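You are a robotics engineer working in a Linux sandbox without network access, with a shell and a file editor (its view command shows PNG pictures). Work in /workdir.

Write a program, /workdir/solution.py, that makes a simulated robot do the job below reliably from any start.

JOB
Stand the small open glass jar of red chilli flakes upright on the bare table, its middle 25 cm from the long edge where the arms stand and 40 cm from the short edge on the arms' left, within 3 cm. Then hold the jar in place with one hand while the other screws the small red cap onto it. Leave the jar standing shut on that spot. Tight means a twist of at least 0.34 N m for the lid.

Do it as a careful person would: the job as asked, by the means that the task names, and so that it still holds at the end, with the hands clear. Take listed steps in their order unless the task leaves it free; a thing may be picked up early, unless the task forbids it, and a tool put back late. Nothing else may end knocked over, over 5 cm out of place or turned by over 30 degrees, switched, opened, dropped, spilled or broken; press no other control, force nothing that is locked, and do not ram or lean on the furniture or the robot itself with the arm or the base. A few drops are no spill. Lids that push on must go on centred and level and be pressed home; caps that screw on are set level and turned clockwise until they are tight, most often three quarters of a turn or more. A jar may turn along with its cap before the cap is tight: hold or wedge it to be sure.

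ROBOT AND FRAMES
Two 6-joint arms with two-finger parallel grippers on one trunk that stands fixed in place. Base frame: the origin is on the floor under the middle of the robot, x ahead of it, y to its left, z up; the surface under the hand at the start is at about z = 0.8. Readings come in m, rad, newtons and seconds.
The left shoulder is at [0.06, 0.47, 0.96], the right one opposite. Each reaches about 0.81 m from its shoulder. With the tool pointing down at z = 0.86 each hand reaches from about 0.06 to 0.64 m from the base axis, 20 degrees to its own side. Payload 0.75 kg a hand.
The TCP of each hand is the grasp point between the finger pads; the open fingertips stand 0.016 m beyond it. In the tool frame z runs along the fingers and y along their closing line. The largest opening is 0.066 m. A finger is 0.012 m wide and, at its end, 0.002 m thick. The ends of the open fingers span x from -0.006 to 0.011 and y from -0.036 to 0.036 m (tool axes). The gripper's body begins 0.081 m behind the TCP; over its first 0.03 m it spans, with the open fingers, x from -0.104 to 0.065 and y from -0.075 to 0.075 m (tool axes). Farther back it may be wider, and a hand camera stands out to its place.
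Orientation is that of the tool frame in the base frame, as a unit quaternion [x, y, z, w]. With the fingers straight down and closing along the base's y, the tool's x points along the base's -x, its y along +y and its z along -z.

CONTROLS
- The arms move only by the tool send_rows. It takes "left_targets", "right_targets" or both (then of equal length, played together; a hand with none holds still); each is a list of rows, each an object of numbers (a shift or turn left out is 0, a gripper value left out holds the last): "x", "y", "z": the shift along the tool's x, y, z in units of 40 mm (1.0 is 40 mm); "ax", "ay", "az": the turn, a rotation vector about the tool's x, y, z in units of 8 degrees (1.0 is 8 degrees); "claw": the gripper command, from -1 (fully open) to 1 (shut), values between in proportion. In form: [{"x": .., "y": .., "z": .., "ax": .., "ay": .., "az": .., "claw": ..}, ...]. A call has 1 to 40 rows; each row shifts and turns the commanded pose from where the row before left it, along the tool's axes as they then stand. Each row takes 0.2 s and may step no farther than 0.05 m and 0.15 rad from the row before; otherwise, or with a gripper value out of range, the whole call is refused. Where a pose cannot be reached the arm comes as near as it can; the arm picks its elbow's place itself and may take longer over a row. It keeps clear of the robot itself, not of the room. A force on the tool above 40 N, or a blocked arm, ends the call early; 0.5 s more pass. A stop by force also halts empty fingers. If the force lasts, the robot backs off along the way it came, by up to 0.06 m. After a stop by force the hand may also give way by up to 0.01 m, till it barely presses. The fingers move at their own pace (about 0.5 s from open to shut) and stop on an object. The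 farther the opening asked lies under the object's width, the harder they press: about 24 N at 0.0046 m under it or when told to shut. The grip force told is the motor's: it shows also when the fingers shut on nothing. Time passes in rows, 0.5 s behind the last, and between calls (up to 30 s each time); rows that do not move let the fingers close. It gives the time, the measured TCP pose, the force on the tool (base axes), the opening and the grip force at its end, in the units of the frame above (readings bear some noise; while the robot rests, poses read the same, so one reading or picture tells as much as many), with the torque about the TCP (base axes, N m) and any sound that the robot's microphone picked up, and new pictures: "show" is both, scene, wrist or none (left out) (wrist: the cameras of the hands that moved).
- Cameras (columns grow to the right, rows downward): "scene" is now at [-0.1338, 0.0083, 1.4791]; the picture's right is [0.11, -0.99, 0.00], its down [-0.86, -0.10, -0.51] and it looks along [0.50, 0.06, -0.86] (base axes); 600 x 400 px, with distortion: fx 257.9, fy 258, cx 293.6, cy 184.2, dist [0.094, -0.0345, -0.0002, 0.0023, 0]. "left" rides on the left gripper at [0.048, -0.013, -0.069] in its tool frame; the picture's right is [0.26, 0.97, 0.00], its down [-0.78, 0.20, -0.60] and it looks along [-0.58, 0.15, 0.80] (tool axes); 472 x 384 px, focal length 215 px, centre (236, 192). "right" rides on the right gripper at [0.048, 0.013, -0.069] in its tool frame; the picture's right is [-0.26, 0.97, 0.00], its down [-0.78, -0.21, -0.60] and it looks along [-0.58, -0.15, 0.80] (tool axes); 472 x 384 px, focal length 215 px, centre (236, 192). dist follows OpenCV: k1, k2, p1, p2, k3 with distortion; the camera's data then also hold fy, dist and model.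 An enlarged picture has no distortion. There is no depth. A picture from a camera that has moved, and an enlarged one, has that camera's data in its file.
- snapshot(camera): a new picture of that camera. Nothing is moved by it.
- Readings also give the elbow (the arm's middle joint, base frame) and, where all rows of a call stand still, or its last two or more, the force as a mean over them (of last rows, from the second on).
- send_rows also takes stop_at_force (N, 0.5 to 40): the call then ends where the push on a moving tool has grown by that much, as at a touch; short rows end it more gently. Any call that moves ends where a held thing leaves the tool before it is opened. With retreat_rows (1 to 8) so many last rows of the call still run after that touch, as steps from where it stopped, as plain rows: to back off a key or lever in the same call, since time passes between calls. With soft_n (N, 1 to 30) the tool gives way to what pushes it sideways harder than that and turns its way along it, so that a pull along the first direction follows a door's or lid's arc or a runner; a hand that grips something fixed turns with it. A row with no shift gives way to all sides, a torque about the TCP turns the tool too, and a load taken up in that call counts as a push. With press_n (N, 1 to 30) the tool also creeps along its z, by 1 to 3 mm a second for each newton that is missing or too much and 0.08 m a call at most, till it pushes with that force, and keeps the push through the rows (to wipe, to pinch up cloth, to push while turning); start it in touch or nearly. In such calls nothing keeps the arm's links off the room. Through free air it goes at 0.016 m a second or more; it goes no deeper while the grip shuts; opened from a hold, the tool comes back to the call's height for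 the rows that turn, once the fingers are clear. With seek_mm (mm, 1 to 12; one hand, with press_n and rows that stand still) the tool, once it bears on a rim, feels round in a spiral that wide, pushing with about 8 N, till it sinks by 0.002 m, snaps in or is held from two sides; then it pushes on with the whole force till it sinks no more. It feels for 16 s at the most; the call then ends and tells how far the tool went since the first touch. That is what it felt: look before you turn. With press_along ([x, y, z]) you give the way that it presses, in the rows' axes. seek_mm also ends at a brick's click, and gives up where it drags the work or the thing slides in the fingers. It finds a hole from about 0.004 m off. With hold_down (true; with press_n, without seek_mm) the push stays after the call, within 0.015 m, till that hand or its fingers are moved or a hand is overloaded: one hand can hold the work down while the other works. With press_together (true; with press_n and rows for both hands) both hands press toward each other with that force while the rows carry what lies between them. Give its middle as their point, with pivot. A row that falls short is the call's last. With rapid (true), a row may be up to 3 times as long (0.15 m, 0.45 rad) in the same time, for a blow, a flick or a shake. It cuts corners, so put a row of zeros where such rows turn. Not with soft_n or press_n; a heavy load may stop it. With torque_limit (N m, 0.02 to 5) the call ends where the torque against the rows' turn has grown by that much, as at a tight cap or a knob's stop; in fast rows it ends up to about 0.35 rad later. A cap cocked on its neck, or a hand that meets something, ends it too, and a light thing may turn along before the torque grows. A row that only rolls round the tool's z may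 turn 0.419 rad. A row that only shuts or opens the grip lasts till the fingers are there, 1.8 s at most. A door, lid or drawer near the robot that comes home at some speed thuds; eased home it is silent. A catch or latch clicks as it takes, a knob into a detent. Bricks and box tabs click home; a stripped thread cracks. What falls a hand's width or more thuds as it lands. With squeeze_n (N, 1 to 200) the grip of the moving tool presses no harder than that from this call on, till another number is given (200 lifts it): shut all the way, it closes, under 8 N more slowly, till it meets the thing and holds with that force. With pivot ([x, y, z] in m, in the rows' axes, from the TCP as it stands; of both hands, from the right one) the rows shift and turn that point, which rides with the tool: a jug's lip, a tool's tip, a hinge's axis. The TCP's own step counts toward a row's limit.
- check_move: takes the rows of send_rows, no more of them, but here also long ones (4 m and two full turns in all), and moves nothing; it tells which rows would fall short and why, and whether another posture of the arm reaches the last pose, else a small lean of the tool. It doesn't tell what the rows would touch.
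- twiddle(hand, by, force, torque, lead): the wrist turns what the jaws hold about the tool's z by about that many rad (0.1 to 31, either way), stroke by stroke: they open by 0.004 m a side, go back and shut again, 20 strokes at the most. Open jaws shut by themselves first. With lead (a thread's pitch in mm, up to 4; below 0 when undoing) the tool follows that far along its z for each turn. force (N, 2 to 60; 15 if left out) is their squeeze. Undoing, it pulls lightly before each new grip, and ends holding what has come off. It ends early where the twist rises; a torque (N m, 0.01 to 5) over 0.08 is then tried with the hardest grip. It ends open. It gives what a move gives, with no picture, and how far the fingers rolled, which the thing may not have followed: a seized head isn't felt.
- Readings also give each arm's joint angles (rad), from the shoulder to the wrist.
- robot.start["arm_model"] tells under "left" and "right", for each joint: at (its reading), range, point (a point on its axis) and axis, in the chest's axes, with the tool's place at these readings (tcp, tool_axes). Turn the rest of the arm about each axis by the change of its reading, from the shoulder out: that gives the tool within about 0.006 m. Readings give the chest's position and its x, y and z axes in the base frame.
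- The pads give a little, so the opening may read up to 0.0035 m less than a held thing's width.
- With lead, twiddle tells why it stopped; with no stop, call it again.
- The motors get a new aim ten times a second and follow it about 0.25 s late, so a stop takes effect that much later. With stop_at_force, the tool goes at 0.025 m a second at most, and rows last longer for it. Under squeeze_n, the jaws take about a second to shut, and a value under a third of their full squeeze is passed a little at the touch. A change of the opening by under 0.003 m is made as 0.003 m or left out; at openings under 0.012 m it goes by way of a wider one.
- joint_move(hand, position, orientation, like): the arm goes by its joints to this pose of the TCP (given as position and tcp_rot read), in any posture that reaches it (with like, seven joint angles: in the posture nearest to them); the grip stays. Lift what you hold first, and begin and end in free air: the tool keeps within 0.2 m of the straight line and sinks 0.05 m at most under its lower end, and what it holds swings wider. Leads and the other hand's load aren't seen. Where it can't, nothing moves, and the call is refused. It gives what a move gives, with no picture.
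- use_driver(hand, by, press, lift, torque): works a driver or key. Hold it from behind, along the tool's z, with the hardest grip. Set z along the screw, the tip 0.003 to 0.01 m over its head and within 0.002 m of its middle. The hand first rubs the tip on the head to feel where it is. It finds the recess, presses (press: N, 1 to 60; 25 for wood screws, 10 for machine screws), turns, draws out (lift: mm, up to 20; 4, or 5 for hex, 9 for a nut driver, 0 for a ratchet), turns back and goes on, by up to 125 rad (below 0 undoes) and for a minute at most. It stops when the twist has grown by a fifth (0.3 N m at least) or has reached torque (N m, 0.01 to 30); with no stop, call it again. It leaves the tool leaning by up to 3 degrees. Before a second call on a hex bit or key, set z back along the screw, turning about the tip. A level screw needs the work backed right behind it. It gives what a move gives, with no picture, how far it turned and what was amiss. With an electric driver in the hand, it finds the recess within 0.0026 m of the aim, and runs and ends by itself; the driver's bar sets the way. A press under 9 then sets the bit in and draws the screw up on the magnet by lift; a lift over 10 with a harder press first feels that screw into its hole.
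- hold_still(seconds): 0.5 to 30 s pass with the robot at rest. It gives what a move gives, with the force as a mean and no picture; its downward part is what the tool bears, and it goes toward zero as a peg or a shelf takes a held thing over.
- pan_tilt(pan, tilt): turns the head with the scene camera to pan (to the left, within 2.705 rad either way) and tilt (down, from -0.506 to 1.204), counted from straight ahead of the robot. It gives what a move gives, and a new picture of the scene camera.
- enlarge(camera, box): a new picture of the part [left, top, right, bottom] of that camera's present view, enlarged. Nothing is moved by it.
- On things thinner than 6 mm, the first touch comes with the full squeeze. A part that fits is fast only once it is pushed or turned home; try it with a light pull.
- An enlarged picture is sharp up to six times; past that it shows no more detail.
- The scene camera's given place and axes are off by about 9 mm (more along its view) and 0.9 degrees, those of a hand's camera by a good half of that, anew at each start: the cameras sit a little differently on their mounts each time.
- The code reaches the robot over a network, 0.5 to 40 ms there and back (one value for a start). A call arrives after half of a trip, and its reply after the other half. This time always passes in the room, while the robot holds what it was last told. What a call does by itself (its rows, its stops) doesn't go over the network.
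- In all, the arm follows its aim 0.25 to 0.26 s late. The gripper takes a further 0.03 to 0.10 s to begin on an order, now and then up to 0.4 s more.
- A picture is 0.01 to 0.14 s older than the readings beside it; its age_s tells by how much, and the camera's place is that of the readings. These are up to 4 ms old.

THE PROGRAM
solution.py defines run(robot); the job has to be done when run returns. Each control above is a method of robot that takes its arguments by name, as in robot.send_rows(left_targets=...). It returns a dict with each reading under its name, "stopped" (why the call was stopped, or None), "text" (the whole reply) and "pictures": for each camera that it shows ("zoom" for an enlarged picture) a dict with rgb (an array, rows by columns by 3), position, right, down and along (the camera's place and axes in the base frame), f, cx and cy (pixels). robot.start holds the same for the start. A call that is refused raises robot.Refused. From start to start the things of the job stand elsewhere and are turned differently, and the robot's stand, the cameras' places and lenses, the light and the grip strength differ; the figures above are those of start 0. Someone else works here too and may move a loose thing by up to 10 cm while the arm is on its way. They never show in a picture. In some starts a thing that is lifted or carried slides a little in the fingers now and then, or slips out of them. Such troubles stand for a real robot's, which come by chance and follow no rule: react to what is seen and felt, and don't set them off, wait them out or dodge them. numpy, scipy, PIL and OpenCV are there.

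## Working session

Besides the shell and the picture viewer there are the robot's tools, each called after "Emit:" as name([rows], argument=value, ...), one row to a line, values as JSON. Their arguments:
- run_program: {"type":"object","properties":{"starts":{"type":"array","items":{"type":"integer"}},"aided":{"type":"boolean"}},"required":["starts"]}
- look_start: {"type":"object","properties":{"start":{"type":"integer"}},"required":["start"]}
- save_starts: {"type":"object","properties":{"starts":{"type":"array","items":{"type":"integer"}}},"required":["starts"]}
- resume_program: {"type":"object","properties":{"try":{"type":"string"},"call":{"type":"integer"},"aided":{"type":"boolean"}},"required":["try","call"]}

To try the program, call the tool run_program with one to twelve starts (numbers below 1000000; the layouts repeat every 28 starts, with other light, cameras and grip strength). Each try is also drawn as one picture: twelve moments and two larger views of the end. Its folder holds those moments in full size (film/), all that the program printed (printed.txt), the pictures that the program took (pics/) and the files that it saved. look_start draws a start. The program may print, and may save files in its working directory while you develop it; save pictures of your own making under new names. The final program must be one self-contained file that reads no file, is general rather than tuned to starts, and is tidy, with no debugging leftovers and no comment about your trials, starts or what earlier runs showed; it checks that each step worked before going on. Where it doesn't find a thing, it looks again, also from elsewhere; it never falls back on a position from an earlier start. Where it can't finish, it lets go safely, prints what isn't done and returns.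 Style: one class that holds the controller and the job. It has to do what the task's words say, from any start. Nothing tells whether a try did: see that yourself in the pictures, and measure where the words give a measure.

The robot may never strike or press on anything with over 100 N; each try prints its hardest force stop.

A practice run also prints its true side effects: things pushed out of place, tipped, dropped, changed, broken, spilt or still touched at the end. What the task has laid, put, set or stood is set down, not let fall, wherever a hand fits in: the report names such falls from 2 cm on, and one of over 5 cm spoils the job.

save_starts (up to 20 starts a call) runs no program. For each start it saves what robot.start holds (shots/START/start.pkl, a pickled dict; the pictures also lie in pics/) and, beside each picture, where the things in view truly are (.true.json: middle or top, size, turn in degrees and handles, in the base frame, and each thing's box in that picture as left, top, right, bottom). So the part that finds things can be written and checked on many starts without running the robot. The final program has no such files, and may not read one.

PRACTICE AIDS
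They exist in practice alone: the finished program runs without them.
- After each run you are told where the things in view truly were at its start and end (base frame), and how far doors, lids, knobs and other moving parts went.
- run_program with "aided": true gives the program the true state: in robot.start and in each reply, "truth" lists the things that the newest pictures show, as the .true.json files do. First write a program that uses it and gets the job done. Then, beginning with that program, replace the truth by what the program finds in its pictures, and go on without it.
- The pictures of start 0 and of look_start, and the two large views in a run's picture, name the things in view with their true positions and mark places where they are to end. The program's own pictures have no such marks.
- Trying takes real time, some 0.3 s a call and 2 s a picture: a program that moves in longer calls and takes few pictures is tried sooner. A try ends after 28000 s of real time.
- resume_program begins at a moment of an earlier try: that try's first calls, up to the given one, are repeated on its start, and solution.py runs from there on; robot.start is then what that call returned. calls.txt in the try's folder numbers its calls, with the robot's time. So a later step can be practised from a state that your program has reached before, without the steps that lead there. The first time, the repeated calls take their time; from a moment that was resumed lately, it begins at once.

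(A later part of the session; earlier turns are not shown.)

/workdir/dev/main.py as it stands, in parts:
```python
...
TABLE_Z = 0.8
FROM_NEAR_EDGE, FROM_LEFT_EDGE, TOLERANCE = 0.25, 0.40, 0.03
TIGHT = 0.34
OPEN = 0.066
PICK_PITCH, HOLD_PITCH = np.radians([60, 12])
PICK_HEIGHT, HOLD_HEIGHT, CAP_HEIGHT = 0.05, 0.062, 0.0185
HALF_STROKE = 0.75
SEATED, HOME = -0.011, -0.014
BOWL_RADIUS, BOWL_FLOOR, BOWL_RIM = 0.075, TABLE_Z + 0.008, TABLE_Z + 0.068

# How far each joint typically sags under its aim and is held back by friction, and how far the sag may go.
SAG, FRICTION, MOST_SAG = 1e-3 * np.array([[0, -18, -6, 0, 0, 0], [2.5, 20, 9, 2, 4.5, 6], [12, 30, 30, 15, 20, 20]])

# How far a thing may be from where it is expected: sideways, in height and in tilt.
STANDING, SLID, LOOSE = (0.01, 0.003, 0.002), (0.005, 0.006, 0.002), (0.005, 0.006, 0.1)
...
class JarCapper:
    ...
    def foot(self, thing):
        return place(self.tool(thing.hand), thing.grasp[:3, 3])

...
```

```bash
cd /workdir; sed -n 330,760p dev/main.py
```

```text
        edge = ring(radius, height)
        edge = edge[(unit(eye - edge)[:, :2] * edge[:, :2]).sum(1) > 0.25 * radius]
        here, onward, inside = (project(view.K, view.pose, place(pose, edge + 1e-3 * d))
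                                for d in (0, np.cross(UP, edge), inward))
        across = unit(onward - here) @ QUARTER
        parts.append((edge, across * np.sign((across * (inside - here)).sum(1))[:, None]))
    points, normals = silhouette([(radius, low), (radius, high)], pose, view)
    sides = (points[:, 2] > low + 0.002) & (points[:, 2] < high - 0.002)
    points, normals = map(np.vstack, zip(*parts, (points[sides], normals[sides])))
    return points, normals, np.arange(len(points)) >= len(points) - sides.sum()


def find_edges(view, world, normals, white, reach, detail):
    """Where the colour ends near these points, print finer than detail aside: pixels, which are sound, their size."""
    size = np.linalg.norm(world - view.pose[:3, 3], axis=1) / view.K[0, 0]
    pace = max(0.5 * size.mean(), 0.00015)
    span = int((reach + detail) / pace) + 7
    steps = np.arange(-span, span + 1) * pace
    pixels, outward = project(view.K, view.pose, world), normals / size[:, None]
    sideways = (outward @ QUARTER)[:, None] * np.array([-2, 0, 2])[:, None] * pace
    grid = pixels[:, None, None] + outward[:, None, None] * steps[:, None, None] + sideways[:, None]
    colours = sample(view.rgb, grid.reshape(len(world), -1, 2)).reshape(len(world), -1, 3, 3).mean(2)
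    half = int(detail / pace / 2)
    strength = np.where(white[:, None], grey_closing(colours[..., 2], (1, 2 * half + 1)),
                        grey_opening(colours @ REDNESS, (1, half // 3 * 2 + 1)))
    drop = -gaussian_filter1d(strength, 1.6, axis=1, order=1)
    k = 5 + np.argmax((drop / (1 + (steps / reach) ** 2))[:, 5:-5], axis=1)
    rows = np.arange(len(k))
    before, peak, after = (drop[rows, k + d] for d in (-1, 0, 1))
    shift = np.clip(0.5 * (before - after) / np.minimum(before - 2 * peak + after, -1e-6), -1, 1)
    found = pixels + outward * (steps[k] + shift * pace)[:, None]
    inner, outer = strength[rows, k - 4], strength[rows, k + 4]
    sound = (inner > np.where(white, 0.7, 0.27) * (colours[rows, k - 4, 0] + 20)) & (outer < 0.65 * inner)
    return found, sound & in_picture(view, found), size


def fit(views, guesses, plays=((1e-4, 1e-4),)):
    """Refines guesses of (thing, pose, spread) on the outlines in all views at once.

    Each view's play is how far its camera may be turned about the first thing's top, and shifted.
    Gives the poses, and for each the largest share of its outline that a view shows where it should be.
    """
    things, starts, spreads = zip(*guesses)
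    n, middle = 5 * len(things), upright(place(starts[0], things[0].height * UP))
    spreads = [np.array(s)[[0, 0, 1, 2, 2]] for s in spreads] + [np.repeat(play, 3) for play in plays]
    prior, x = np.diag(np.concatenate(spreads) ** -2), np.zeros(n + 6 * len(views))

    def poses(x):
        cameras = [middle @ nudge(d) @ np.linalg.inv(middle) @ v.pose for v, d in zip(views, x[n:].reshape(-1, 6))]
        return cameras, [frame(T[:3, :3] @ turn([d[3], d[4], 0]), T[:3, 3] + d[:3])
                         for T, d in zip(starts, x[:n].reshape(-1, 5))]

    def misses(x):
        cameras, bodies = poses(x)
        return [((project(views[j].K, cameras[j], place(bodies[i], points)) - found) * normals).sum(1)
                for i, j, points, normals, found, _ in edges]

    for reach in (0.008, 0.008, 0.008, 0.004, 0.004, 0.002, 0.001, 0.001):
        edges, (cameras, bodies) = [], poses(x)
        for j, view in enumerate(views):
            view = SimpleNamespace(rgb=view.rgb, K=view.K, pose=cameras[j])
            for i, thing in enumerate(things):
                points, normals, white = outline(thing, bodies[i], view)
                world = place(bodies[i], points)
                found, sound, size = find_edges(view, world, normals, white, reach, thing.detail)
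                shown = max(in_picture(view, project(view.K, view.pose, world)).sum(), 0.6 * len(points))
                edges.append((i, j, points[sound], (normals * size[:, None])[sound], found[sound], shown))
        r0, J = jacobian(lambda x: np.concatenate(misses(x)), x)
        x0, width = x, 0.4 * reach
        for _ in range(8):
            r = r0 + J @ (x - x0)
            w = (width / (width ** 2 + r ** 2)) ** 2 / 6
            x = x - np.linalg.solve(J.T @ (J * w[:, None]) + prior, J.T @ (w * r) + prior @ x)
    shares = [np.sum(np.abs(r) < 0.0007) / e[5] for e, r in zip(edges, misses(x))]
    return poses(x)[1], np.reshape(shares, (len(views), -1)).max(0)


def locate(view, thing, starts, spread):
    """The pose, refined from the best of these starts, at which a view shows the thing, or None; and its share."""
    best, found = thing.support, None
    for start in starts:
        toward = unit(view.pose[:3, 3] - start[:3, 3]) * [1, 1, 0]
        for nearer in (0, 0.004):
            (pose,), (share,) = fit([view], [(thing, shifted(start, nearer * toward), spread)])
            if share > best:
                best, found = share, pose
    return found, best


class JarCapper:
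    """The arms' controller and the job. A step that finds something amiss raises RuntimeError."""

    def __init__(self, robot):
        self.robot = robot
        self.state = robot.start
        self.chest = frame(np.array(robot.start["chest axes"]).T, robot.start["chest position"])
        self.model = {h: {k: np.array(v, float) for k, v in robot.start["arm_model"][h].items()} for h in HANDS}
        self.shoulder = {h: place(self.chest, self.model[h]["point"][1]) for h in HANDS}
        self.aim = {h: self.joints(h) for h in HANDS}
        self.sag, self.friction = ({h: typical for h in HANDS} for typical in (SAG, FRICTION))
        self.pressing = {h: False for h in HANDS}
        self.mount = {h: np.linalg.inv(self.forward(h, self.aim[h])) @ as_view(robot.start["pictures"][h]).pose
                      for h in HANDS}
        self.errors = np.zeros(31)
        self.sightings = []
        self.lens = self.table = self.goal = self.spot = self.bowl = None
        self.cap, self.jar = (SimpleNamespace(**kind, pose=None, grasp=None, taken=None) for kind in (CAP, JAR))
        self.things = {"left": self.cap, "right": self.jar}
        self.standing = self.seated = self.wedged = self.tight = False

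    def call(self, control, **arguments):
        try:
            reply = getattr(self.robot, control)(**arguments)
        except self.robot.Refused as refusal:
            raise RuntimeError(f"{control} was refused: {refusal}") from None
        if "left_position" in reply:
            self.state = reply
            for hand in (h for h in HANDS if f"({h} hand)" in reply["text"] and reply["stopped"]):
                self.aim[hand] = self.joints(hand)
        return reply

    # Kinematics

    def forward(self, hand, q, with_jacobian=False):
        """Tool pose as the motors would read it at these joint angles."""
        m, T, lines = self.model[hand], self.chest, []
        for i, angle in zip(JOINTS, q):
            axis, point = unit(m["axis"][i]), m["point"][i]
            lines.append((T[:3, :3] @ axis, place(T, point)))
            R = turn(axis * (angle - m["at"][i]))
            T = T @ frame(R, point - R @ point)
        U, _, V = np.linalg.svd(m["tool_axes"].T)
        T = T @ frame(U @ V, m["tcp"])
        if not with_jacobian:
            return T
        axes, points = np.array(lines).transpose(1, 0, 2)
        return T, np.hstack([np.cross(axes, T[:3, 3] - points), axes]).T

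    def joints(self, hand):
        """Joint readings, sharpened by the finer reading of the tool's position."""
        q = np.array(self.state[hand + "_joint angles"])[JOINTS]
        T, J = self.forward(hand, q, True)
        J = J[:3]
        return q + J.T @ np.linalg.solve(J @ J.T + 0.04 * np.eye(3), self.state[hand + "_position"] - T[:3, 3])

    def arm_errors(self, hand, errors=None):
        """An arm's joint offsets, the error of its camera's mount, and that of the table's height."""
        errors = self.errors if errors is None else errors
        start = 7 + 12 * HANDS.index(hand)
        return errors[start:start + 6], errors[start + 6:start + 12], errors[6]

    def tool(self, hand, q=None, errors=None):
        """True tool pose at these joint readings."""
        offsets, _, height = self.arm_errors(hand, errors)
        return shifted(self.forward(hand, (self.joints(hand) if q is None else q) + offsets), height * UP)

    def camera(self, hand, q=None, errors=None):
        return self.tool(hand, q, errors) @ self.mount[hand] @ nudge(self.arm_errors(hand, errors)[1])

    def scene_camera(self, errors=None):
        return self.lens.pose @ nudge((self.errors if errors is None else errors)[:6])

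    def bearing(self, hand, point):
        return np.arctan2(*(point - self.shoulder[hand])[1::-1])

    def solve(self, hand, goal, flat=False):
        """Joint readings that truly put the tool at goal; flat keeps the forearm unrolled and frees the heading.

        The elbow stays bent, so at the end of the reach the tool leans.
        """
        offsets, _, height = self.arm_errors(hand)
        low, high = self.model[hand]["range"][JOINTS].T + [[0.03], [-0.03]]
        low[ELBOW] = 0.58
        q, free = np.clip(self.joints(hand), low, high), np.ones(6)
        if flat:
            q[FOREARM] = free[FOREARM] = 0
        elif goal[2, 2] < -0.9:
            q[FOREARM], q[WRIST] = 0, 1.5
        for turning in (0.3, 0.02):
            weight = np.array([1, 1, 1, turning, turning, 0 if flat else turning])
            for _ in range(60):
                T, J = self.forward(hand, q + offsets, True)
                J, gap = J * weight[:, None] * free, pose_gap(shifted(goal, -height * UP), T) * weight
                step = np.linalg.solve(J.T @ J + (1e-6 + 0.1 * gap @ gap) * np.eye(6), J.T @ gap)
                q = np.clip(q + step, low, high)
                if np.abs(step).max() < 1e-5:
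                    break
            free[ELBOW] = q[ELBOW] > low[ELBOW]
        return q

    # Motion

    def send(self, hand, aim, pace=None):
        """Moves the joints' aim along a line in joint space, or outright without a pace; False if it was stopped."""
        last, end = self.forward(hand, self.aim[hand]), self.forward(hand, aim)
        wrist_straightens = np.abs(np.linspace(self.aim[hand][WRIST], aim[WRIST])).min() < 0.12
        if pace is None or wrist_straightens:
            reply = self.call("joint_move", hand=hand, position=end[:3, 3].tolist(), like=np.insert(aim, 2, 0).tolist(),
                              orientation=Rotation.from_matrix(end[:3, :3]).as_quat().tolist())
        else:
            gap, rows = pose_gap(end, last), []
            count = np.ceil(max(np.linalg.norm(gap[:3]) / pace, np.linalg.norm(gap[3:]) / 0.12,
                                np.abs(aim - self.aim[hand]).max() / 0.12, 1))
            for q in np.linspace(self.aim[hand], aim, min(int(count), 40) + 1)[1:]:
                pose = self.forward(hand, q)
                step, last = np.linalg.inv(last) @ pose, pose
                values = np.r_[step[:3, 3] / 0.04, rotvec(step[:3, :3]) / np.radians(8)]
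                rows.append(dict(zip(("x", "y", "z", "ax", "ay", "az"), map(float, values))))
            reply = self.call("send_rows", **{hand + "_targets": rows})
        arrived = not reply["stopped"] and "out of reach" not in reply["text"]
        self.aim[hand] = aim if arrived else self.joints(hand)
        return arrived

    def drive(self, hand, target, pace=0.02, touching=False):
        """Takes the joints to target, aiming past it by the sag and friction that are learnt in free air."""
        start, sag, friction = self.joints(hand), self.sag[hand], self.friction[hand]
        side = np.sign(target - start) * (np.abs(target - start) > [0.001, 0.003, 0.003, 0.002, 0.002, 0.004])
        target = np.where(side, target, start)
        aim = target + sag + side * friction
        if touching and self.pressing[hand]:
            aim = np.where(side, aim, self.aim[hand])
        arrived, self.pressing[hand] = self.send(hand, aim, pace), touching
        self.check_grasp(self.things[hand])
        if arrived and not touching:
            miss = np.clip(target - self.joints(hand), -0.015, 0.015)
            self.sag[hand] = np.clip(sag + 0.5 * miss, SAG - MOST_SAG, SAG + MOST_SAG)
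            self.friction[hand] = np.clip(friction + 0.15 * side * miss, 0.7 * FRICTION, 1.4 * FRICTION)
        return arrived

    def go(self, hand, goal, pace=0.02, within=None, touching=False):
        """Moves the true tool to goal and, given limits, settles it within them."""
        flat, stops = hand == "right" and goal[2, 2] > -0.97, 0
        for _ in range(6):
            target = self.solve(hand, goal, flat)
            if not self.drive(hand, target, pace, touching):
                stops += 1
                if stops == 4:
                    raise RuntimeError(f"the {hand} arm is held up")
            elif within is None or is_within(pose_gap(self.tool(hand, target), self.tool(hand)), within):
                return

    def ease(self, shift, touching=False):
        """A small shift of the left fingertips by the fewest joints, which is the most exact."""
        q = self.joints("left")
        _, J = jacobian(lambda q: place(self.tool("left", q), CAP_HEIGHT * UP), q)
        q[[WAIST, SHOULDER, WRIST]] += np.linalg.solve(J[:, [WAIST, SHOULDER, WRIST]], shift)
        self.drive("left", q, 0.004, touching)

    def grip(self, hand, gap):
        """Opens or shuts the fingers to gap; an arm that presses goes slack first, so that it doesn't jump."""
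        self.things[hand].grasp = None
        if self.pressing[hand]:
            self.pressing[hand] = False
            self.send(hand, self.joints(hand) + self.sag[hand], 0.01)
        rows = [{"claw": float(np.clip(1 - 2 * gap / OPEN, -1, 1))}]
        for _ in range(3):
            if not self.call("send_rows", **{hand + "_targets": rows})["stopped"]:
                return self.state[hand + "_finger_gap"]
        raise RuntimeError(f"the {hand} fingers are held up")

    def check_grasp(self, thing):
        if thing.grasp is not None and self.state[thing.hand + "_finger_gap"] < 0.025:
            thing.grasp = None
            raise RuntimeError(f"the {thing.name} slipped out of the fingers")

    def withdraw(self, hand):
        """Opens the hand, lifts it clear and parks it out of the scene camera's way."""
        park = hand_pose([0.33, 0.94 * self.shoulder[hand][1], 1.14], 0)
        if self.state[hand + "_finger_gap"] < OPEN - 0.004:
            self.grip(hand, OPEN)
        T = self.tool(hand)
        if T[2, 3] < 0.935:
            self.go(hand, shifted(T, (0.945 - T[2, 3]) * UP), 0.01)
        if T[2, 3] < 0.98:
            self.go(hand, shifted(T, (1.0 - T[2, 3]) * UP - 0.05 * level(self.bearing(hand, T[:3, 3]))))
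        if apart(T[:3, 3], park[:3, 3]) > 0.03:
            self.go(hand, park, 0.035)
            self.send(hand, self.aim[hand])

    # Seeing

    def zoom(self, centre, power):
        """Enlarged scene picture around a point."""
        seen = place(np.linalg.inv(self.scene_camera()), centre)
        pixel = cv2.projectPoints(seen[None], np.zeros(3), np.zeros(3), self.lens.K, self.lens.dist)[0].ravel()
        whole = np.array(self.lens.rgb.shape[1::-1])
        corner = np.clip(pixel - whole / power / 2, 0, whole - whole / power)
        box = [int(c) for c in np.r_[corner, corner + whole / power]]
        return as_view(self.call("enlarge", camera="scene", box=box)["pictures"]["zoom"], self.scene_camera())

    def survey(self):
        """Builds a sharp mosaic of the near part of the table."""
        self.call("pan_tilt", pan=0.15, tilt=0.88)
        picture = self.call("snapshot", camera="scene")["pictures"]["scene"]
        self.lens = as_view(picture)
        self.lens.dist = np.array(picture["dist"], float)
        K = np.array([[1000.0, 0, 900], [0, 1000, 400], [0, 0, 1]])
        total, weight = np.zeros((900, 1800, 3), np.float32), np.zeros((900, 1800, 1), np.float32)
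        for x in (0.62, 0.28):
            for y in (0.44, 0.08, -0.28):
                tile = self.zoom(np.array([x, y, TABLE_Z]), 3.6)
                ramp = np.minimum.outer(*[np.minimum(np.arange(n), np.arange(n)[::-1]) for n in tile.rgb.shape[:2]])
                warp = (K @ np.linalg.inv(tile.K))[:2]
                ramp = cv2.warpAffine(ramp.clip(0, 30).astype(np.float32), warp, (1800, 900))[..., None]
                total += cv2.warpAffine(tile.rgb, warp, (1800, 900), flags=cv2.INTER_CUBIC) * ramp
                weight += ramp
        rgb = np.maximum(total / np.maximum(weight, 1e-6), 1) * (weight > 0)
        self.table = SimpleNamespace(rgb=rgb, K=K, pose=self.scene_camera())

    def hand_views(self, *hands):
        pictures = self.call("send_rows", **{h + "_targets": [{}] for h in hands}, show="wrist")["pictures"]
        return [as_view(pictures[h], self.camera(h)) for h in hands]

    def count_sightings(self, hand):
        return sum(s.hand == hand for s in self.sightings)

    def look(self, hand):
        """A picture from the hand, which also betters the arm's model where enough of the table shows."""
        view, = self.hand_views(hand)
        pairs = register(view, self.table, 60 if self.count_sightings(hand) < 2 else 24)
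        if pairs:
            self.sightings.append(SimpleNamespace(hand=hand, q=self.joints(hand), K=view.K, play=np.zeros(6),
                                                  pairs=pairs))
            self.calibrate()
            view.pose = self.camera(hand)
        return view

    def calibrate(self):
        """Fits joint offsets, camera mounts and the scene camera's pose to all sightings."""
        arm = [0.06] * 6 + [0.007] * 3 + [0.004] * 3
        prior = np.diag(np.array([0.012] * 3 + [0.008] * 3 + [0.004] + arm * 2) ** -2)
        play = np.diag(np.array([0.002, 0.002, 0.003, 0.004, 0.004, 0.008]) ** -2)

        def miss(x):
            errors = self.errors.copy()
            errors[used] = x
            pixels, source, weights = s.pairs
            points = on_level(self.table.K, self.scene_camera(errors), source)
            seen = project(s.K, self.camera(s.hand, s.q + s.play, errors), points)
            return np.einsum("nij,nj->ni", weights, seen - pixels).ravel() / 0.4

        for _ in range(6):
            A, b, parts = prior.copy(), prior @ self.errors, []
            for s in self.sightings:
                used = np.r_[0:7, 7 + 12 * HANDS.index(s.hand) + np.arange(12)]
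                r, J = jacobian(miss, self.errors[used])
                P = J[:, 7:13]
                solved = np.linalg.solve(P.T @ P + play, np.c_[P.T @ J, P.T @ r + play @ s.play])
                A[np.ix_(used, used)] += J.T @ J - J.T @ P @ solved[:, :-1]
                b[used] += J.T @ r - J.T @ P @ solved[:, -1]
                parts.append((s, used, solved))
            step = -np.linalg.solve(A, b)
            self.errors = self.errors + step
            for s, used, solved in parts:
                s.play = s.play - solved[:, -1] - solved[:, :-1] @ step[used]
            if np.abs(step).max() < 5e-4:
                break
        self.table.pose = self.scene_camera()

    def learn_arm(self, hand, poses):
        """Looks at the table from these poses (x, y, z, heading, pitch) till three looks are placed."""
        for *position, heading, pitch in poses:
            if self.count_sightings(hand) < 3:
                self.go(hand, hand_pose(position, heading, np.radians(pitch)), 0.035)
                self.look(hand)
        self.withdraw(hand)
        if self.count_sightings(hand) < 2:
            raise RuntimeError(f"the {hand} camera doesn't make out the table")

    def make_out(self, thing, view, feet):
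        """Whether the view shows the thing standing near one of these points, which then gives its pose."""
        starts = []
        for foot in feet:
            away = unit((foot - view.pose[:3, 3]) * [1, 1, 0])
            starts += [upright(self.floor(foot) + depth * away) for depth in (-0.016, -0.006, 0.006)]
        pose, share = locate(view, thing, starts, STANDING)
        found = share > 1.4 * thing.support
        if found:
            thing.pose = pose
        return found

    def search(self, thing):
        """Finds a standing thing, and the bowl, with the scene camera or else from the hands."""
        for centre in ([0.4, -0.03], [0.45, 0.3], [0.45, -0.3]):
            wide = self.zoom(on_table(centre), 1.8)
            bowl = find_bowl(wide)
            self.bowl = self.bowl if bowl is None else bowl
            for foot in sorted(red_places(wide, thing), key=lambda p: p[0])[:4]:
                if self.make_out(thing, self.zoom(foot + thing.height / 2 * UP, 6), [foot]):
                    return
        for hand in (h for h in HANDS if self.things[h].grasp is None):
            for x, y in ((0.32, 0.25), (0.5, 0.25), (0.5, 0.05), (0.32, 0.0)):
                self.go(hand, hand_pose([x, y * np.sign(self.shoulder[hand][1]), 1.05], 0, np.radians(70)), 0.035)
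                view = self.look(hand)
                if self.make_out(thing, view, red_places(view, thing)):
                    self.withdraw(hand)
                    return
            self.withdraw(hand)
        raise RuntimeError(f"the {thing.name} is nowhere to be seen")

    def confirm(self, thing, view):
        """Measures a standing thing anew, which has to be about where it was."""
        foot = thing.pose[:3, 3]
        pose, share = locate(view, thing, [upright(foot)], STANDING)
        nearby, better = locate(view, thing, [upright(foot + 0.025 * level(way)) for way in range(6)], STANDING)
        pose = nearby if better > share + 0.08 else pose
        if pose is None or apart(pose[:3, 3], foot) > 0.015:
            raise RuntimeError(f"the {thing.name} isn't where it was")
        thing.pose = pose

    def measure_hold(self, thing):
        """Measures how a thing sits in the fingers, where it may have slid or swung; False if that doesn't show."""
        view, = self.hand_views(thing.hand)
        self.check_grasp(thing)
        tool = self.tool(thing.hand)
        slid = [shifted(tool @ thing.grasp, -slide * UP) for slide in np.arange(0, thing.height / 2, 0.005)]
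        pose, share = locate(view, thing, slid, thing.in_hand)
        if share < 2.3 * thing.support:
            swings = [tool @ nudge([0, angle, 0, 0, 0, 0]) @ np.linalg.inv(tool) for angle in (-0.4, -0.2, 0, 0.2, 0.4)]
            swung, better = locate(view, thing, [swing @ T for swing in swings for T in slid[::2]], LOOSE)
            pose = swung if pose is None or better > share + 0.08 else pose
        if pose is not None:
            thing.pose, thing.grasp = pose, np.linalg.inv(tool) @ pose
        return pose is not None

    def sits_right(self, thing):
        """Whether a held thing is seen where it was in the fingers when they shut."""
        if not self.measure_hold(thing):
            return False
        moved = pose_gap(thing.grasp, thing.taken.grasp)
        return np.linalg.norm(moved[:3]) < thing.hover / 3.5 and tilt(thing.grasp, thing.taken.grasp[:3, 2]) < 0.15
```

```bash
cd /workdir; sed -n 760,1180p dev/main.py
```

```text
        return np.linalg.norm(moved[:3]) < thing.hover / 3.5 and tilt(thing.grasp, thing.taken.grasp[:3, 2]) < 0.15

    def check_hold(self, thing):
        if not self.sits_right(thing):
            raise RuntimeError(f"the {thing.name} has slid in the fingers")

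    def gauge(self):
        """Where the cap's foot is from the middle of the jar's rim, by all cameras, in the left hand's frame."""
        cap, jar = self.cap, self.jar
        views = self.hand_views(*HANDS) + [self.zoom(place(jar.pose, 0.07 * UP), 6)]
        self.check_grasp(cap)
        self.check_grasp(jar)
        start = cap.pose if cap.grasp is None else self.tool("left") @ cap.grasp
        toward = -level(self.bearing("right", self.spot))
        fits = [fit(views, [(jar, upright(self.foot(jar) + nearer * toward), (0.005, 0.003, 0.005)),
                            (cap, start, LOOSE)], [(0.01, 1e-4), (0.015, 0.004), (0.003, 0.004)])
                for nearer in (0, 0.004)]
        poses, shares = max(fits, key=lambda found: found[1].sum())
        if shares.min() < 0.25:
            raise RuntimeError("the cap isn't seen over the jar")
        jar.pose, cap.pose = poses
        if cap.grasp is not None:
            cap.grasp = np.linalg.inv(self.tool("left")) @ cap.pose
        return cap.pose[:3, 3] - place(jar.pose, jar.height * UP)

    def cap_is_on_jar(self):
        """Whether the scene camera shows the cap on the free jar, which then gives the cap's pose."""
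        cap, jar = self.cap, self.jar
        starts = [jar.pose @ upright((jar.height + depth) * UP) for depth in (HOME, SEATED, 0)]
        pose, _ = locate(self.zoom(place(jar.pose, 0.07 * UP), 6), cap, starts, (0.003, 0.006, 0.05))
        if pose is None or apart(pose[:3, 3], jar.pose[:3, 3]) > 0.008:
            return False
        cap.pose = pose
        return True

    # Handling

    def room(self, T, *things):
        """Clearance of the gripper at T from the bowl and from these standing things."""
        cylinders = [(t.pose[:3, 3], t.width / 2, t.pose[2, 3] + t.height) for t in things if t.pose is not None]
        if self.bowl is not None:
            cylinders.append((self.bowl, BOWL_RADIUS, BOWL_RIM))
        return min([clearance(T, *c) for c in cylinders], default=1.0)

    def jar_pose(self, foot, height, pitch):
        return hand_pose(foot + height * UP, self.bearing("right", foot), pitch)

    def floor(self, point):
        """The point under this one on which a thing would stand."""
        in_bowl = self.bowl is not None and apart(point, self.bowl) < 0.05
        return np.r_[point[:2], BOWL_FLOOR if in_bowl else TABLE_Z]

    def close_in(self, thing, grasp_pose, offsets, within):
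        """Comes up to a standing thing by way of offsets from its grasp pose, looking at each, and grips it."""
        hand = thing.hand
        for offset in offsets:
            self.go(hand, shifted(grasp_pose(), offset), within=(0.004, 0.006, 0.03))
            self.confirm(thing, self.look(hand))
        for _ in range(3):
            self.go(hand, grasp_pose(), 0.008, within)
            self.confirm(thing, *self.hand_views(hand))
            if is_within(pose_gap(grasp_pose(), self.tool(hand)), (2 * within[0], 2 * within[1], 1)):
                break
        self.shut(thing)
        self.confirm(thing, *self.hand_views(hand))
        thing.grasp = thing.taken.grasp = np.linalg.inv(self.tool(hand)) @ thing.pose

    def shut(self, thing):
        gap = self.grip(thing.hand, 0)
        if not -0.006 < gap - thing.width < 0.003:
            raise RuntimeError(f"the fingers didn't close on the {thing.name}")
        tool = self.tool(thing.hand)
        thing.grasp = np.linalg.inv(tool) @ thing.pose
        thing.taken = SimpleNamespace(grasp=thing.grasp, gap=gap, height=tool[2, 3],
                                      pitch=np.arccos(tool[:3, 2] @ level(heading_of(tool))))

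    def foot(self, thing):
        return place(self.tool(thing.hand), thing.grasp[:3, 3])

    def carry(self, thing, foot, pace=0.015, within=None, heading=None, touching=False):
        """Takes a held thing's foot to a point, upright as far as the hand may lean for that."""
        heading = self.bearing(thing.hand, foot) if heading is None else heading
        R = hand_pose(foot, heading, thing.taken.pitch)[:3, :3]
        R = turn(np.clip(np.cross(R @ thing.grasp[:3, 2], UP), -thing.lean, thing.lean)) @ R
        self.go(thing.hand, frame(R, foot - R @ thing.grasp[:3, 3]), pace, within, touching)

    def lift(self, thing, height):
        """Raises a gripped thing straight up and checks that it came along."""
        self.carry(thing, self.floor(self.foot(thing)) + height * UP, 0.01, heading=heading_of(self.tool(thing.hand)))
        self.check_hold(thing)

    def set_down(self, thing):
        """Lowers a held thing till it bears on what is under it, rights it if it leans, and lets go."""
        hand, point = thing.hand, self.floor(self.foot(thing))
        for depth in (0.002, 0.005, 0.008, 0.012):
            self.carry(thing, point - depth * UP, 0.006, heading=heading_of(self.tool(hand)), touching=True)
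            self.measure_hold(thing)
            if self.foot(thing)[2] < point[2] + 0.003 + thing.width / 2 * tilt(thing.pose):
                break
        for _ in range(3):
            if tilt(thing.pose) > 0.12:
                over = (self.foot(thing) - self.tool(hand)[:3, 3]) * [1, 1, 0]
                self.go(hand, shifted(self.tool(hand), over - 0.002 * UP), 0.005, touching=True)
                self.measure_hold(thing)
        thing.pose = upright(self.floor(self.foot(thing)))
        self.grip(hand, OPEN)

    # The job

    def prepare(self):
        """Learns the arms' errors and measures the spot."""
        self.sightings = []
        self.survey()
        self.learn_arm("left", [(0.33, 0.3, 0.98, 0.6, 90), (0.45, 0.15, 0.96, -1.9, 90), (0.35, 0.12, 0.96, 0.9, 90),
                                (0.4, 0.25, 1.02, -0.6, 90), (0.42, 0.2, 1.0, 1.5, 90)])
        self.learn_arm("right", [(0.33, -0.25, 1.02, 1.9, 90), (0.36, -0.05, 1.0, 0.2, 90), (0.45, 0.05, 1.0, 0.9, 55),
                                 (0.4, 0.0, 1.02, 0.9, 70), (0.35, 0.1, 1.0, 1.1, 50)])
        self.goal = find_goal(self.table)
        if self.goal is None:
            raise RuntimeError("the table's edges don't show")

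    def choose_spot(self):
        """The place well inside the tolerance that eases the left arm's reach and clears the bowl."""
        def worth(spot):
            room = self.room(self.jar_pose(spot, HOLD_HEIGHT, HOLD_PITCH))
            stretch = max(apart(spot, self.shoulder["left"]) - 0.55, 0)
            return 2 * min(room, 0.004) - stretch - 0.3 * apart(spot, self.goal)

        self.spot = max((self.goal + distance * level(heading) for distance in np.linspace(0, 0.018, 4)
                         for heading in np.arange(0, 2 * np.pi, 0.25)), key=worth)

    def cap_heading(self, stroke=-1):
        """The left hand's heading at the start (1) or end (-1) of a stroke; between them it clears the right hand."""
        return self.bearing("right", self.goal) + stroke * HALF_STROKE

    def cap_rest(self):
        """A place on the table that is out of the right arm's way."""
        return self.goal + [-0.06, 0.24, 0]

    def take_cap(self):
        """Picks the cap up and holds it low over its resting place."""
        cap, usual = self.cap, self.cap_heading()
        self.search(cap)

        def grasp_pose(heading):
            return hand_pose(place(cap.pose, CAP_HEIGHT * UP), heading)

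        heading = max(usual + np.arange(-1.5, 1.8, 0.25),
                      key=lambda h: min(self.room(grasp_pose(h), self.jar), 0.03) - 0.002 * abs(h - usual))
        self.close_in(cap, lambda: grasp_pose(heading), [0.14 * UP, 0.04 * UP], (0.001, 0.001, 0.012))
        self.lift(cap, cap.hover)
        self.carry(cap, self.cap_rest() + cap.hover * UP, 0.02, heading=usual)

    def fetch_jar(self):
        """Lifts the jar from above, as out of the bowl, and stands it where it can be taken from the side."""
        jar = self.jar

        def grasp_pose():
            return self.jar_pose(jar.pose[:3, 3], PICK_HEIGHT, PICK_PITCH)

        def worth(point):
            return min(self.room(self.jar_pose(point, HOLD_HEIGHT, HOLD_PITCH)), 0.02) - 0.1 * apart(point, self.goal)

        back = -grasp_pose()[:3, 2]
        self.close_in(jar, grasp_pose, [0.15 * back, 0.085 * back], (0.0015, 0.003, 0.015))
        halt = max((on_table(self.shoulder["right"]) + 0.655 * level(self.bearing("right", self.goal) + swing)
                    for swing in np.arange(0, 0.21, 0.02)), key=worth)
        start, high = on_table(self.foot(jar)), (BOWL_RIM - TABLE_Z + 0.03) * UP
        self.lift(jar, jar.hover)
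        if self.bowl is not None and apart(start, self.bowl) < BOWL_RADIUS + 0.03:
            self.carry(jar, start + high)
            self.check_hold(jar)
            self.carry(jar, start + high + unit(halt - start) * min(apart(halt, start), 0.125), 0.025)
        self.carry(jar, halt + jar.hover * UP, 0.02)
        self.measure_hold(jar)
        self.set_down(jar)
        for pitch in np.linspace(PICK_PITCH, HOLD_PITCH, 4)[1:-1]:
            self.go("right", self.jar_pose(jar.pose[:3, 3], HOLD_HEIGHT + 0.015, pitch))

    def hold_jar(self, above):
        """Grips the jar from the side, after a look from that much higher."""
        self.close_in(self.jar, lambda: self.jar_pose(self.jar.pose[:3, 3], HOLD_HEIGHT, HOLD_PITCH), [above * UP],
                      (0.002, 0.003, 0.015))

    def shift_jar(self):
        """Carries the jar to its spot in short legs, so that it isn't dragged far if it slides down."""
        jar, start = self.jar, on_table(self.foot(self.jar))
        self.lift(jar, jar.hover)
        for point in np.linspace(start, self.spot, 2 + int(apart(start, self.spot) / 0.03))[1:]:
            self.carry(jar, point + jar.hover * UP, 0.01)
            self.check_hold(jar)
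        if apart(self.foot(jar), self.spot) > 0.002:
            self.carry(jar, self.spot + 0.8 * jar.hover * UP, 0.01, (0.002, 0.01, 0.03))
            self.check_hold(jar)
        self.set_down(jar)

    def stand_jar(self):
        """Ends with the jar on its spot and the right hand holding it from the side."""
        jar, self.standing = self.jar, False
        self.search(jar)
        self.choose_spot()
        beside = self.jar_pose(jar.pose[:3, 3], HOLD_HEIGHT, HOLD_PITCH)
        if 0.6 < apart(beside[:3, 3], self.shoulder["right"]) < 0.78 and self.room(beside) > 0:
            self.go("right", shifted(beside, 0.14 * UP - 0.04 * beside[:3, 2]), 0.03)
            self.go("right", shifted(beside, 0.075 * UP), within=(0.003, 0.01, 0.03))
        else:
            self.fetch_jar()
        self.hold_jar(0.016)
        for _ in range(3):
            if apart(jar.pose[:3, 3], self.spot) < 0.008 and apart(jar.pose[:3, 3], self.goal) < TOLERANCE - 0.008:
                break
            self.shift_jar()
            self.hold_jar(0.008)
        if apart(jar.pose[:3, 3], self.goal) > TOLERANCE - 0.004:
            raise RuntimeError("the jar doesn't stand on its spot")
        self.standing = True

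    def beside_jar(self):
        """A point for the cap's foot from which it can pass level over the neck."""
        return on_table(self.jar.pose[:3, 3]) - 0.1 * level(self.bearing("left", self.spot)) + 0.117 * UP

    def bring_cap(self):
        """Takes the cap up to the jar, after a new grip if it has slid in the fingers."""
        cap, heading = self.cap, self.cap_heading()
        if not self.sits_right(cap):
            self.set_down(cap)
            self.close_in(cap, lambda: hand_pose(place(cap.pose, CAP_HEIGHT * UP), heading), [0.02 * UP],
                          (0.001, 0.001, 0.012))
            self.lift(cap, cap.hover)
        self.carry(cap, self.beside_jar(), heading=heading)
        if not self.measure_hold(cap):
            raise RuntimeError("the cap isn't seen in the fingers")

    def reach_for_cap(self):
        """Brings the open left hand down around the cap that lies on the jar."""
        for height in (0.09, 0.03, 0):
            self.go("left", hand_pose(place(self.cap.pose, (CAP_HEIGHT + height) * UP), self.cap_heading()),
                    within=(0.003, 0.004, 0.03))
            self.gauge()

    def ground_jar(self):
        """Presses the held jar back on the table where the cap has drawn it up."""
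        for _ in range(3):
            tool = self.tool("right")
            if tool[2, 3] > self.jar.taken.height + 0.002:
                self.go("right", shifted(tool, (self.jar.taken.height - 0.002 - tool[2, 3]) * UP), 0.005, touching=True)

    def seat_cap(self):
        """Lowers the cap over the neck, which it passes only when centred within a millimetre."""
        cap, jar, heading = self.cap, self.jar, self.cap_heading()
        for _ in range(5):
            self.carry(cap, place(jar.pose, (jar.height + 0.012) * UP), 0.012, (0.003, 0.004, 0.02), heading)
            self.ground_jar()
            self.gauge()
            self.carry(cap, place(jar.pose, (jar.height + 0.005) * UP), 0.005, (0.0015, 0.002, 0.015), heading)
            offset = self.gauge()
            for _ in range(3):
                if np.hypot(*offset[:2]) > 0.0006:
                    self.ease(-offset * [1, 1, 0])
                    offset = self.gauge()
            if self.feel_for_neck(offset) and self.let_cap_settle():
                return
            self.lift_cap_off()
        raise RuntimeError("the cap doesn't go over the neck")

    def feel_for_neck(self, offset):
        """Presses the cap down and pushes it past the middle, ever farther while it sticks; True once it is seated."""
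        push, extra = np.zeros(2), 0.0
        for _ in range(14):
            depth = SEATED - 0.002 if offset[2] < -0.003 else -0.004
            self.ease(np.r_[push, depth - offset[2]], touching=True)
            before, offset = offset, self.gauge()
            if offset[2] < SEATED or np.hypot(*offset[:2]) > 0.0035:
                break
            if offset[2] < min(before[2] - 0.001, -0.003):
                push, extra, self.pressing["left"] = np.zeros(2), 0.0, False
            else:
                extra = min(extra + (0.0012 if apart(offset, before) < 0.0003 else 0.0004), 0.005)
                push = -offset[:2] - (0.0006 + extra) * unit(offset[:2])
        return offset[2] < SEATED + 0.0007

    def let_cap_settle(self):
        """Opens the fingers a little; True if the cap lies true on the thread, else it is gripped again."""
        cap, jar = self.cap, self.jar
        self.grip("left", cap.width + 0.009)
        self.seated, cap.pose = True, upright(place(jar.pose, (jar.height + SEATED) * UP))
        offset = self.gauge()
        if offset[2] < SEATED + 0.002 and np.hypot(*offset[:2]) < 0.002 and tilt(cap.pose, jar.pose[:3, 2]) < 0.08:
            return True
        self.regrip_cap(self.cap_heading())
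        return False

    def lift_cap_off(self):
        """Draws the gripped cap clear of the neck, harder each time, but not so hard that the jar comes along."""
        for pull in np.linspace(0.008, 0.018, 6):
            self.ease(pull * UP, touching=True)
            self.seated = self.gauge()[2] < 0.002
            if not self.seated:
                return
        self.wedged = True
        raise RuntimeError("the cap is wedged on the neck")

    def regrip_cap(self, heading):
        """Rolls the opened hand to heading and grips the cap on the jar squarely; gives the wrist's friction."""
        cap = self.cap
        if cap.grasp is not None:
            self.grip("left", cap.width + 0.009)
        q = self.joints("left")
        q[ROLL] += heading - heading_of(self.tool("left"))
        self.drive("left", q)
        friction = -self.twist()
        self.ground_jar()
        for _ in range(4):
            self.gauge()
            gap = place(cap.pose, CAP_HEIGHT * UP) - self.tool("left")[:3, 3]
            if is_within(gap, (0.0015, 0.003, 0)):
                break
            self.ease(gap)
        self.shut(cap)
        return friction

    def twist(self):
        """The left wrist's torque against a clockwise turn."""
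        return -self.forward("left", self.joints("left"))[:3, 2] @ self.state["left_torque"]

    def screw_cap(self):
        """Turns the cap stroke by stroke till the twist is past tight by more than the noise of its readings."""
        frictions, twists = [], [0.0]
        for _ in range(8):
            frictions.append(self.regrip_cap(self.cap_heading(1)))
            end = self.joints("left")[ROLL] - 2 * HALF_STROKE
            while self.joints("left")[ROLL] > end + 0.03:
                q = self.joints("left")
                q[ROLL] = max(q[ROLL] - (0.25 if max(twists[-3:]) < 0.12 else 0.08), end)
                q[SHOULDER] += 0.006
                self.drive("left", q, touching=True)
                twists.append(self.twist() - np.clip(np.mean(frictions), 0.04, 0.1))
                if any(np.mean(twists[-n:]) > TIGHT + 0.1 / n for n in range(1, 6)):
                    self.tight = self.gauge()[2] < (SEATED + HOME) / 2
                    if self.tight:
                        return
                    self.lift_cap_off()
                    raise RuntimeError("the cap binds before it is down")
                if self.state["right_finger_gap"] < self.jar.taken.gap - 0.0018:
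                    raise RuntimeError("the jar is working out of the fingers")
        raise RuntimeError("the cap doesn't get tight")

    def regroup(self):
        """Sets down what is held and parks the hands; a cap that sits well is kept, over its resting place."""
        cap, jar = self.cap, self.jar
        if jar.grasp is not None and not self.standing:
            self.set_down(jar)
        if cap.grasp is not None and not self.seated:
            if apart(self.foot(cap), jar.pose[:3, 3]) < 0.05:
                self.carry(cap, on_table(self.foot(cap)) + 0.117 * UP, 0.006, heading=self.cap_heading())
                self.carry(cap, self.beside_jar(), heading=self.cap_heading())
            if self.foot(cap)[2] > TABLE_Z + 2 * cap.hover:
                self.carry(cap, self.cap_rest() + cap.hover * UP, heading=self.cap_heading())
            if not self.sits_right(cap):
                self.set_down(cap)
        if cap.grasp is None or self.seated:
            self.withdraw("left")
        self.withdraw("right")

    def carry_on(self):
        """Looks how far the job has come and does the rest."""
        cap, jar = self.cap, self.jar
        self.regroup()
        if self.goal is None:
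            self.prepare()
        self.search(jar)
        self.standing = apart(jar.pose[:3, 3], self.goal) < TOLERANCE - 0.003
        capped = cap.grasp is None and self.cap_is_on_jar()
        self.seated, self.tight = self.seated and capped, self.tight and capped
        if self.standing and self.tight:
            return True
        if not capped and cap.grasp is None:
            self.take_cap()
        self.stand_jar()
        if not self.tight:
            if capped:
                self.reach_for_cap()
                if not self.let_cap_settle():
                    self.lift_cap_off()
            else:
                self.bring_cap()
            if not self.seated:
                self.seat_cap()
            self.screw_cap()
        return False

    def let_go(self):
        """Sets down whatever is held and parks the hands, as far as that goes."""
        def lay_cap_down():
            if self.cap.grasp is not None:
                self.set_down(self.cap)

        for step in (self.regroup, lay_cap_down, self.regroup):
            try:
                step()
            except SETBACKS as setback:
                print(f"Setback: {setback}.")

    def work(self):
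        for _ in range(14):
            try:
                if self.carry_on():
                    print("The jar stands shut on its spot.")
                    return
            except SETBACKS as setback:
                print(f"Setback: {setback}.")
                if self.wedged:
                    break
        self.let_go()
        steps = {"standing the jar on its spot": self.standing, "setting the cap on": self.seated and not self.wedged,
                 "screwing it tight": self.tight, "the last check": False}
        print("Not done:", ", ".join(step for step, done in steps.items() if not done) + ".")


def run(robot):
    JarCapper(robot).work()
```

```bash
cd /workdir; cp dev/main.py dev/old/main_f.py; python3 - <<'EOF'
p='dev/main.py'
s=open(p).read()
old='''TIGHT = 0.34
OPEN = 0.066
PICK_PITCH, HOLD_PITCH = np.radians([60, 12])
PICK_HEIGHT, HOLD_HEIGHT, CAP_HEIGHT = 0.05, 0.062, 0.0185
HALF_STROKE = 0.75
SEATED, HOME = -0.011, -0.014
BOWL_RADIUS, BOWL_FLOOR, BOWL_RIM = 0.075, TABLE_Z + 0.008, TABLE_Z + 0.068
'''
new='''TIGHT = 0.34
OPEN = 0.066
HALF_STROKE = 0.75
BOWL_RADIUS, BOWL_FLOOR, BOWL_RIM = 0.075, TABLE_Z + 0.008, TABLE_Z + 0.068

# The grips: how steeply the fingers point down at the jar, and how high the TCP is over a thing's foot.
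PICK_PITCH, HOLD_PITCH = np.radians([60, 12])
PICK_HEIGHT, HOLD_HEIGHT, CAP_HEIGHT = 0.05, 0.062, 0.0185

# The height of the cap's foot over the jar's rim when it lies on the thread, and when it is screwed down.
SEATED, HOME = -0.011, -0.014
'''
assert old in s
s=s.replace(old,new)
open(p,'w').write(s)
EOF
cp dev/main.py solution.py; python3 -c "import ast;ast.parse(open('solution.py').read())"; grep -n "truth\|open(\|pickle" solution.py; wc -l solution.py
```

```text
1184 solution.py
```

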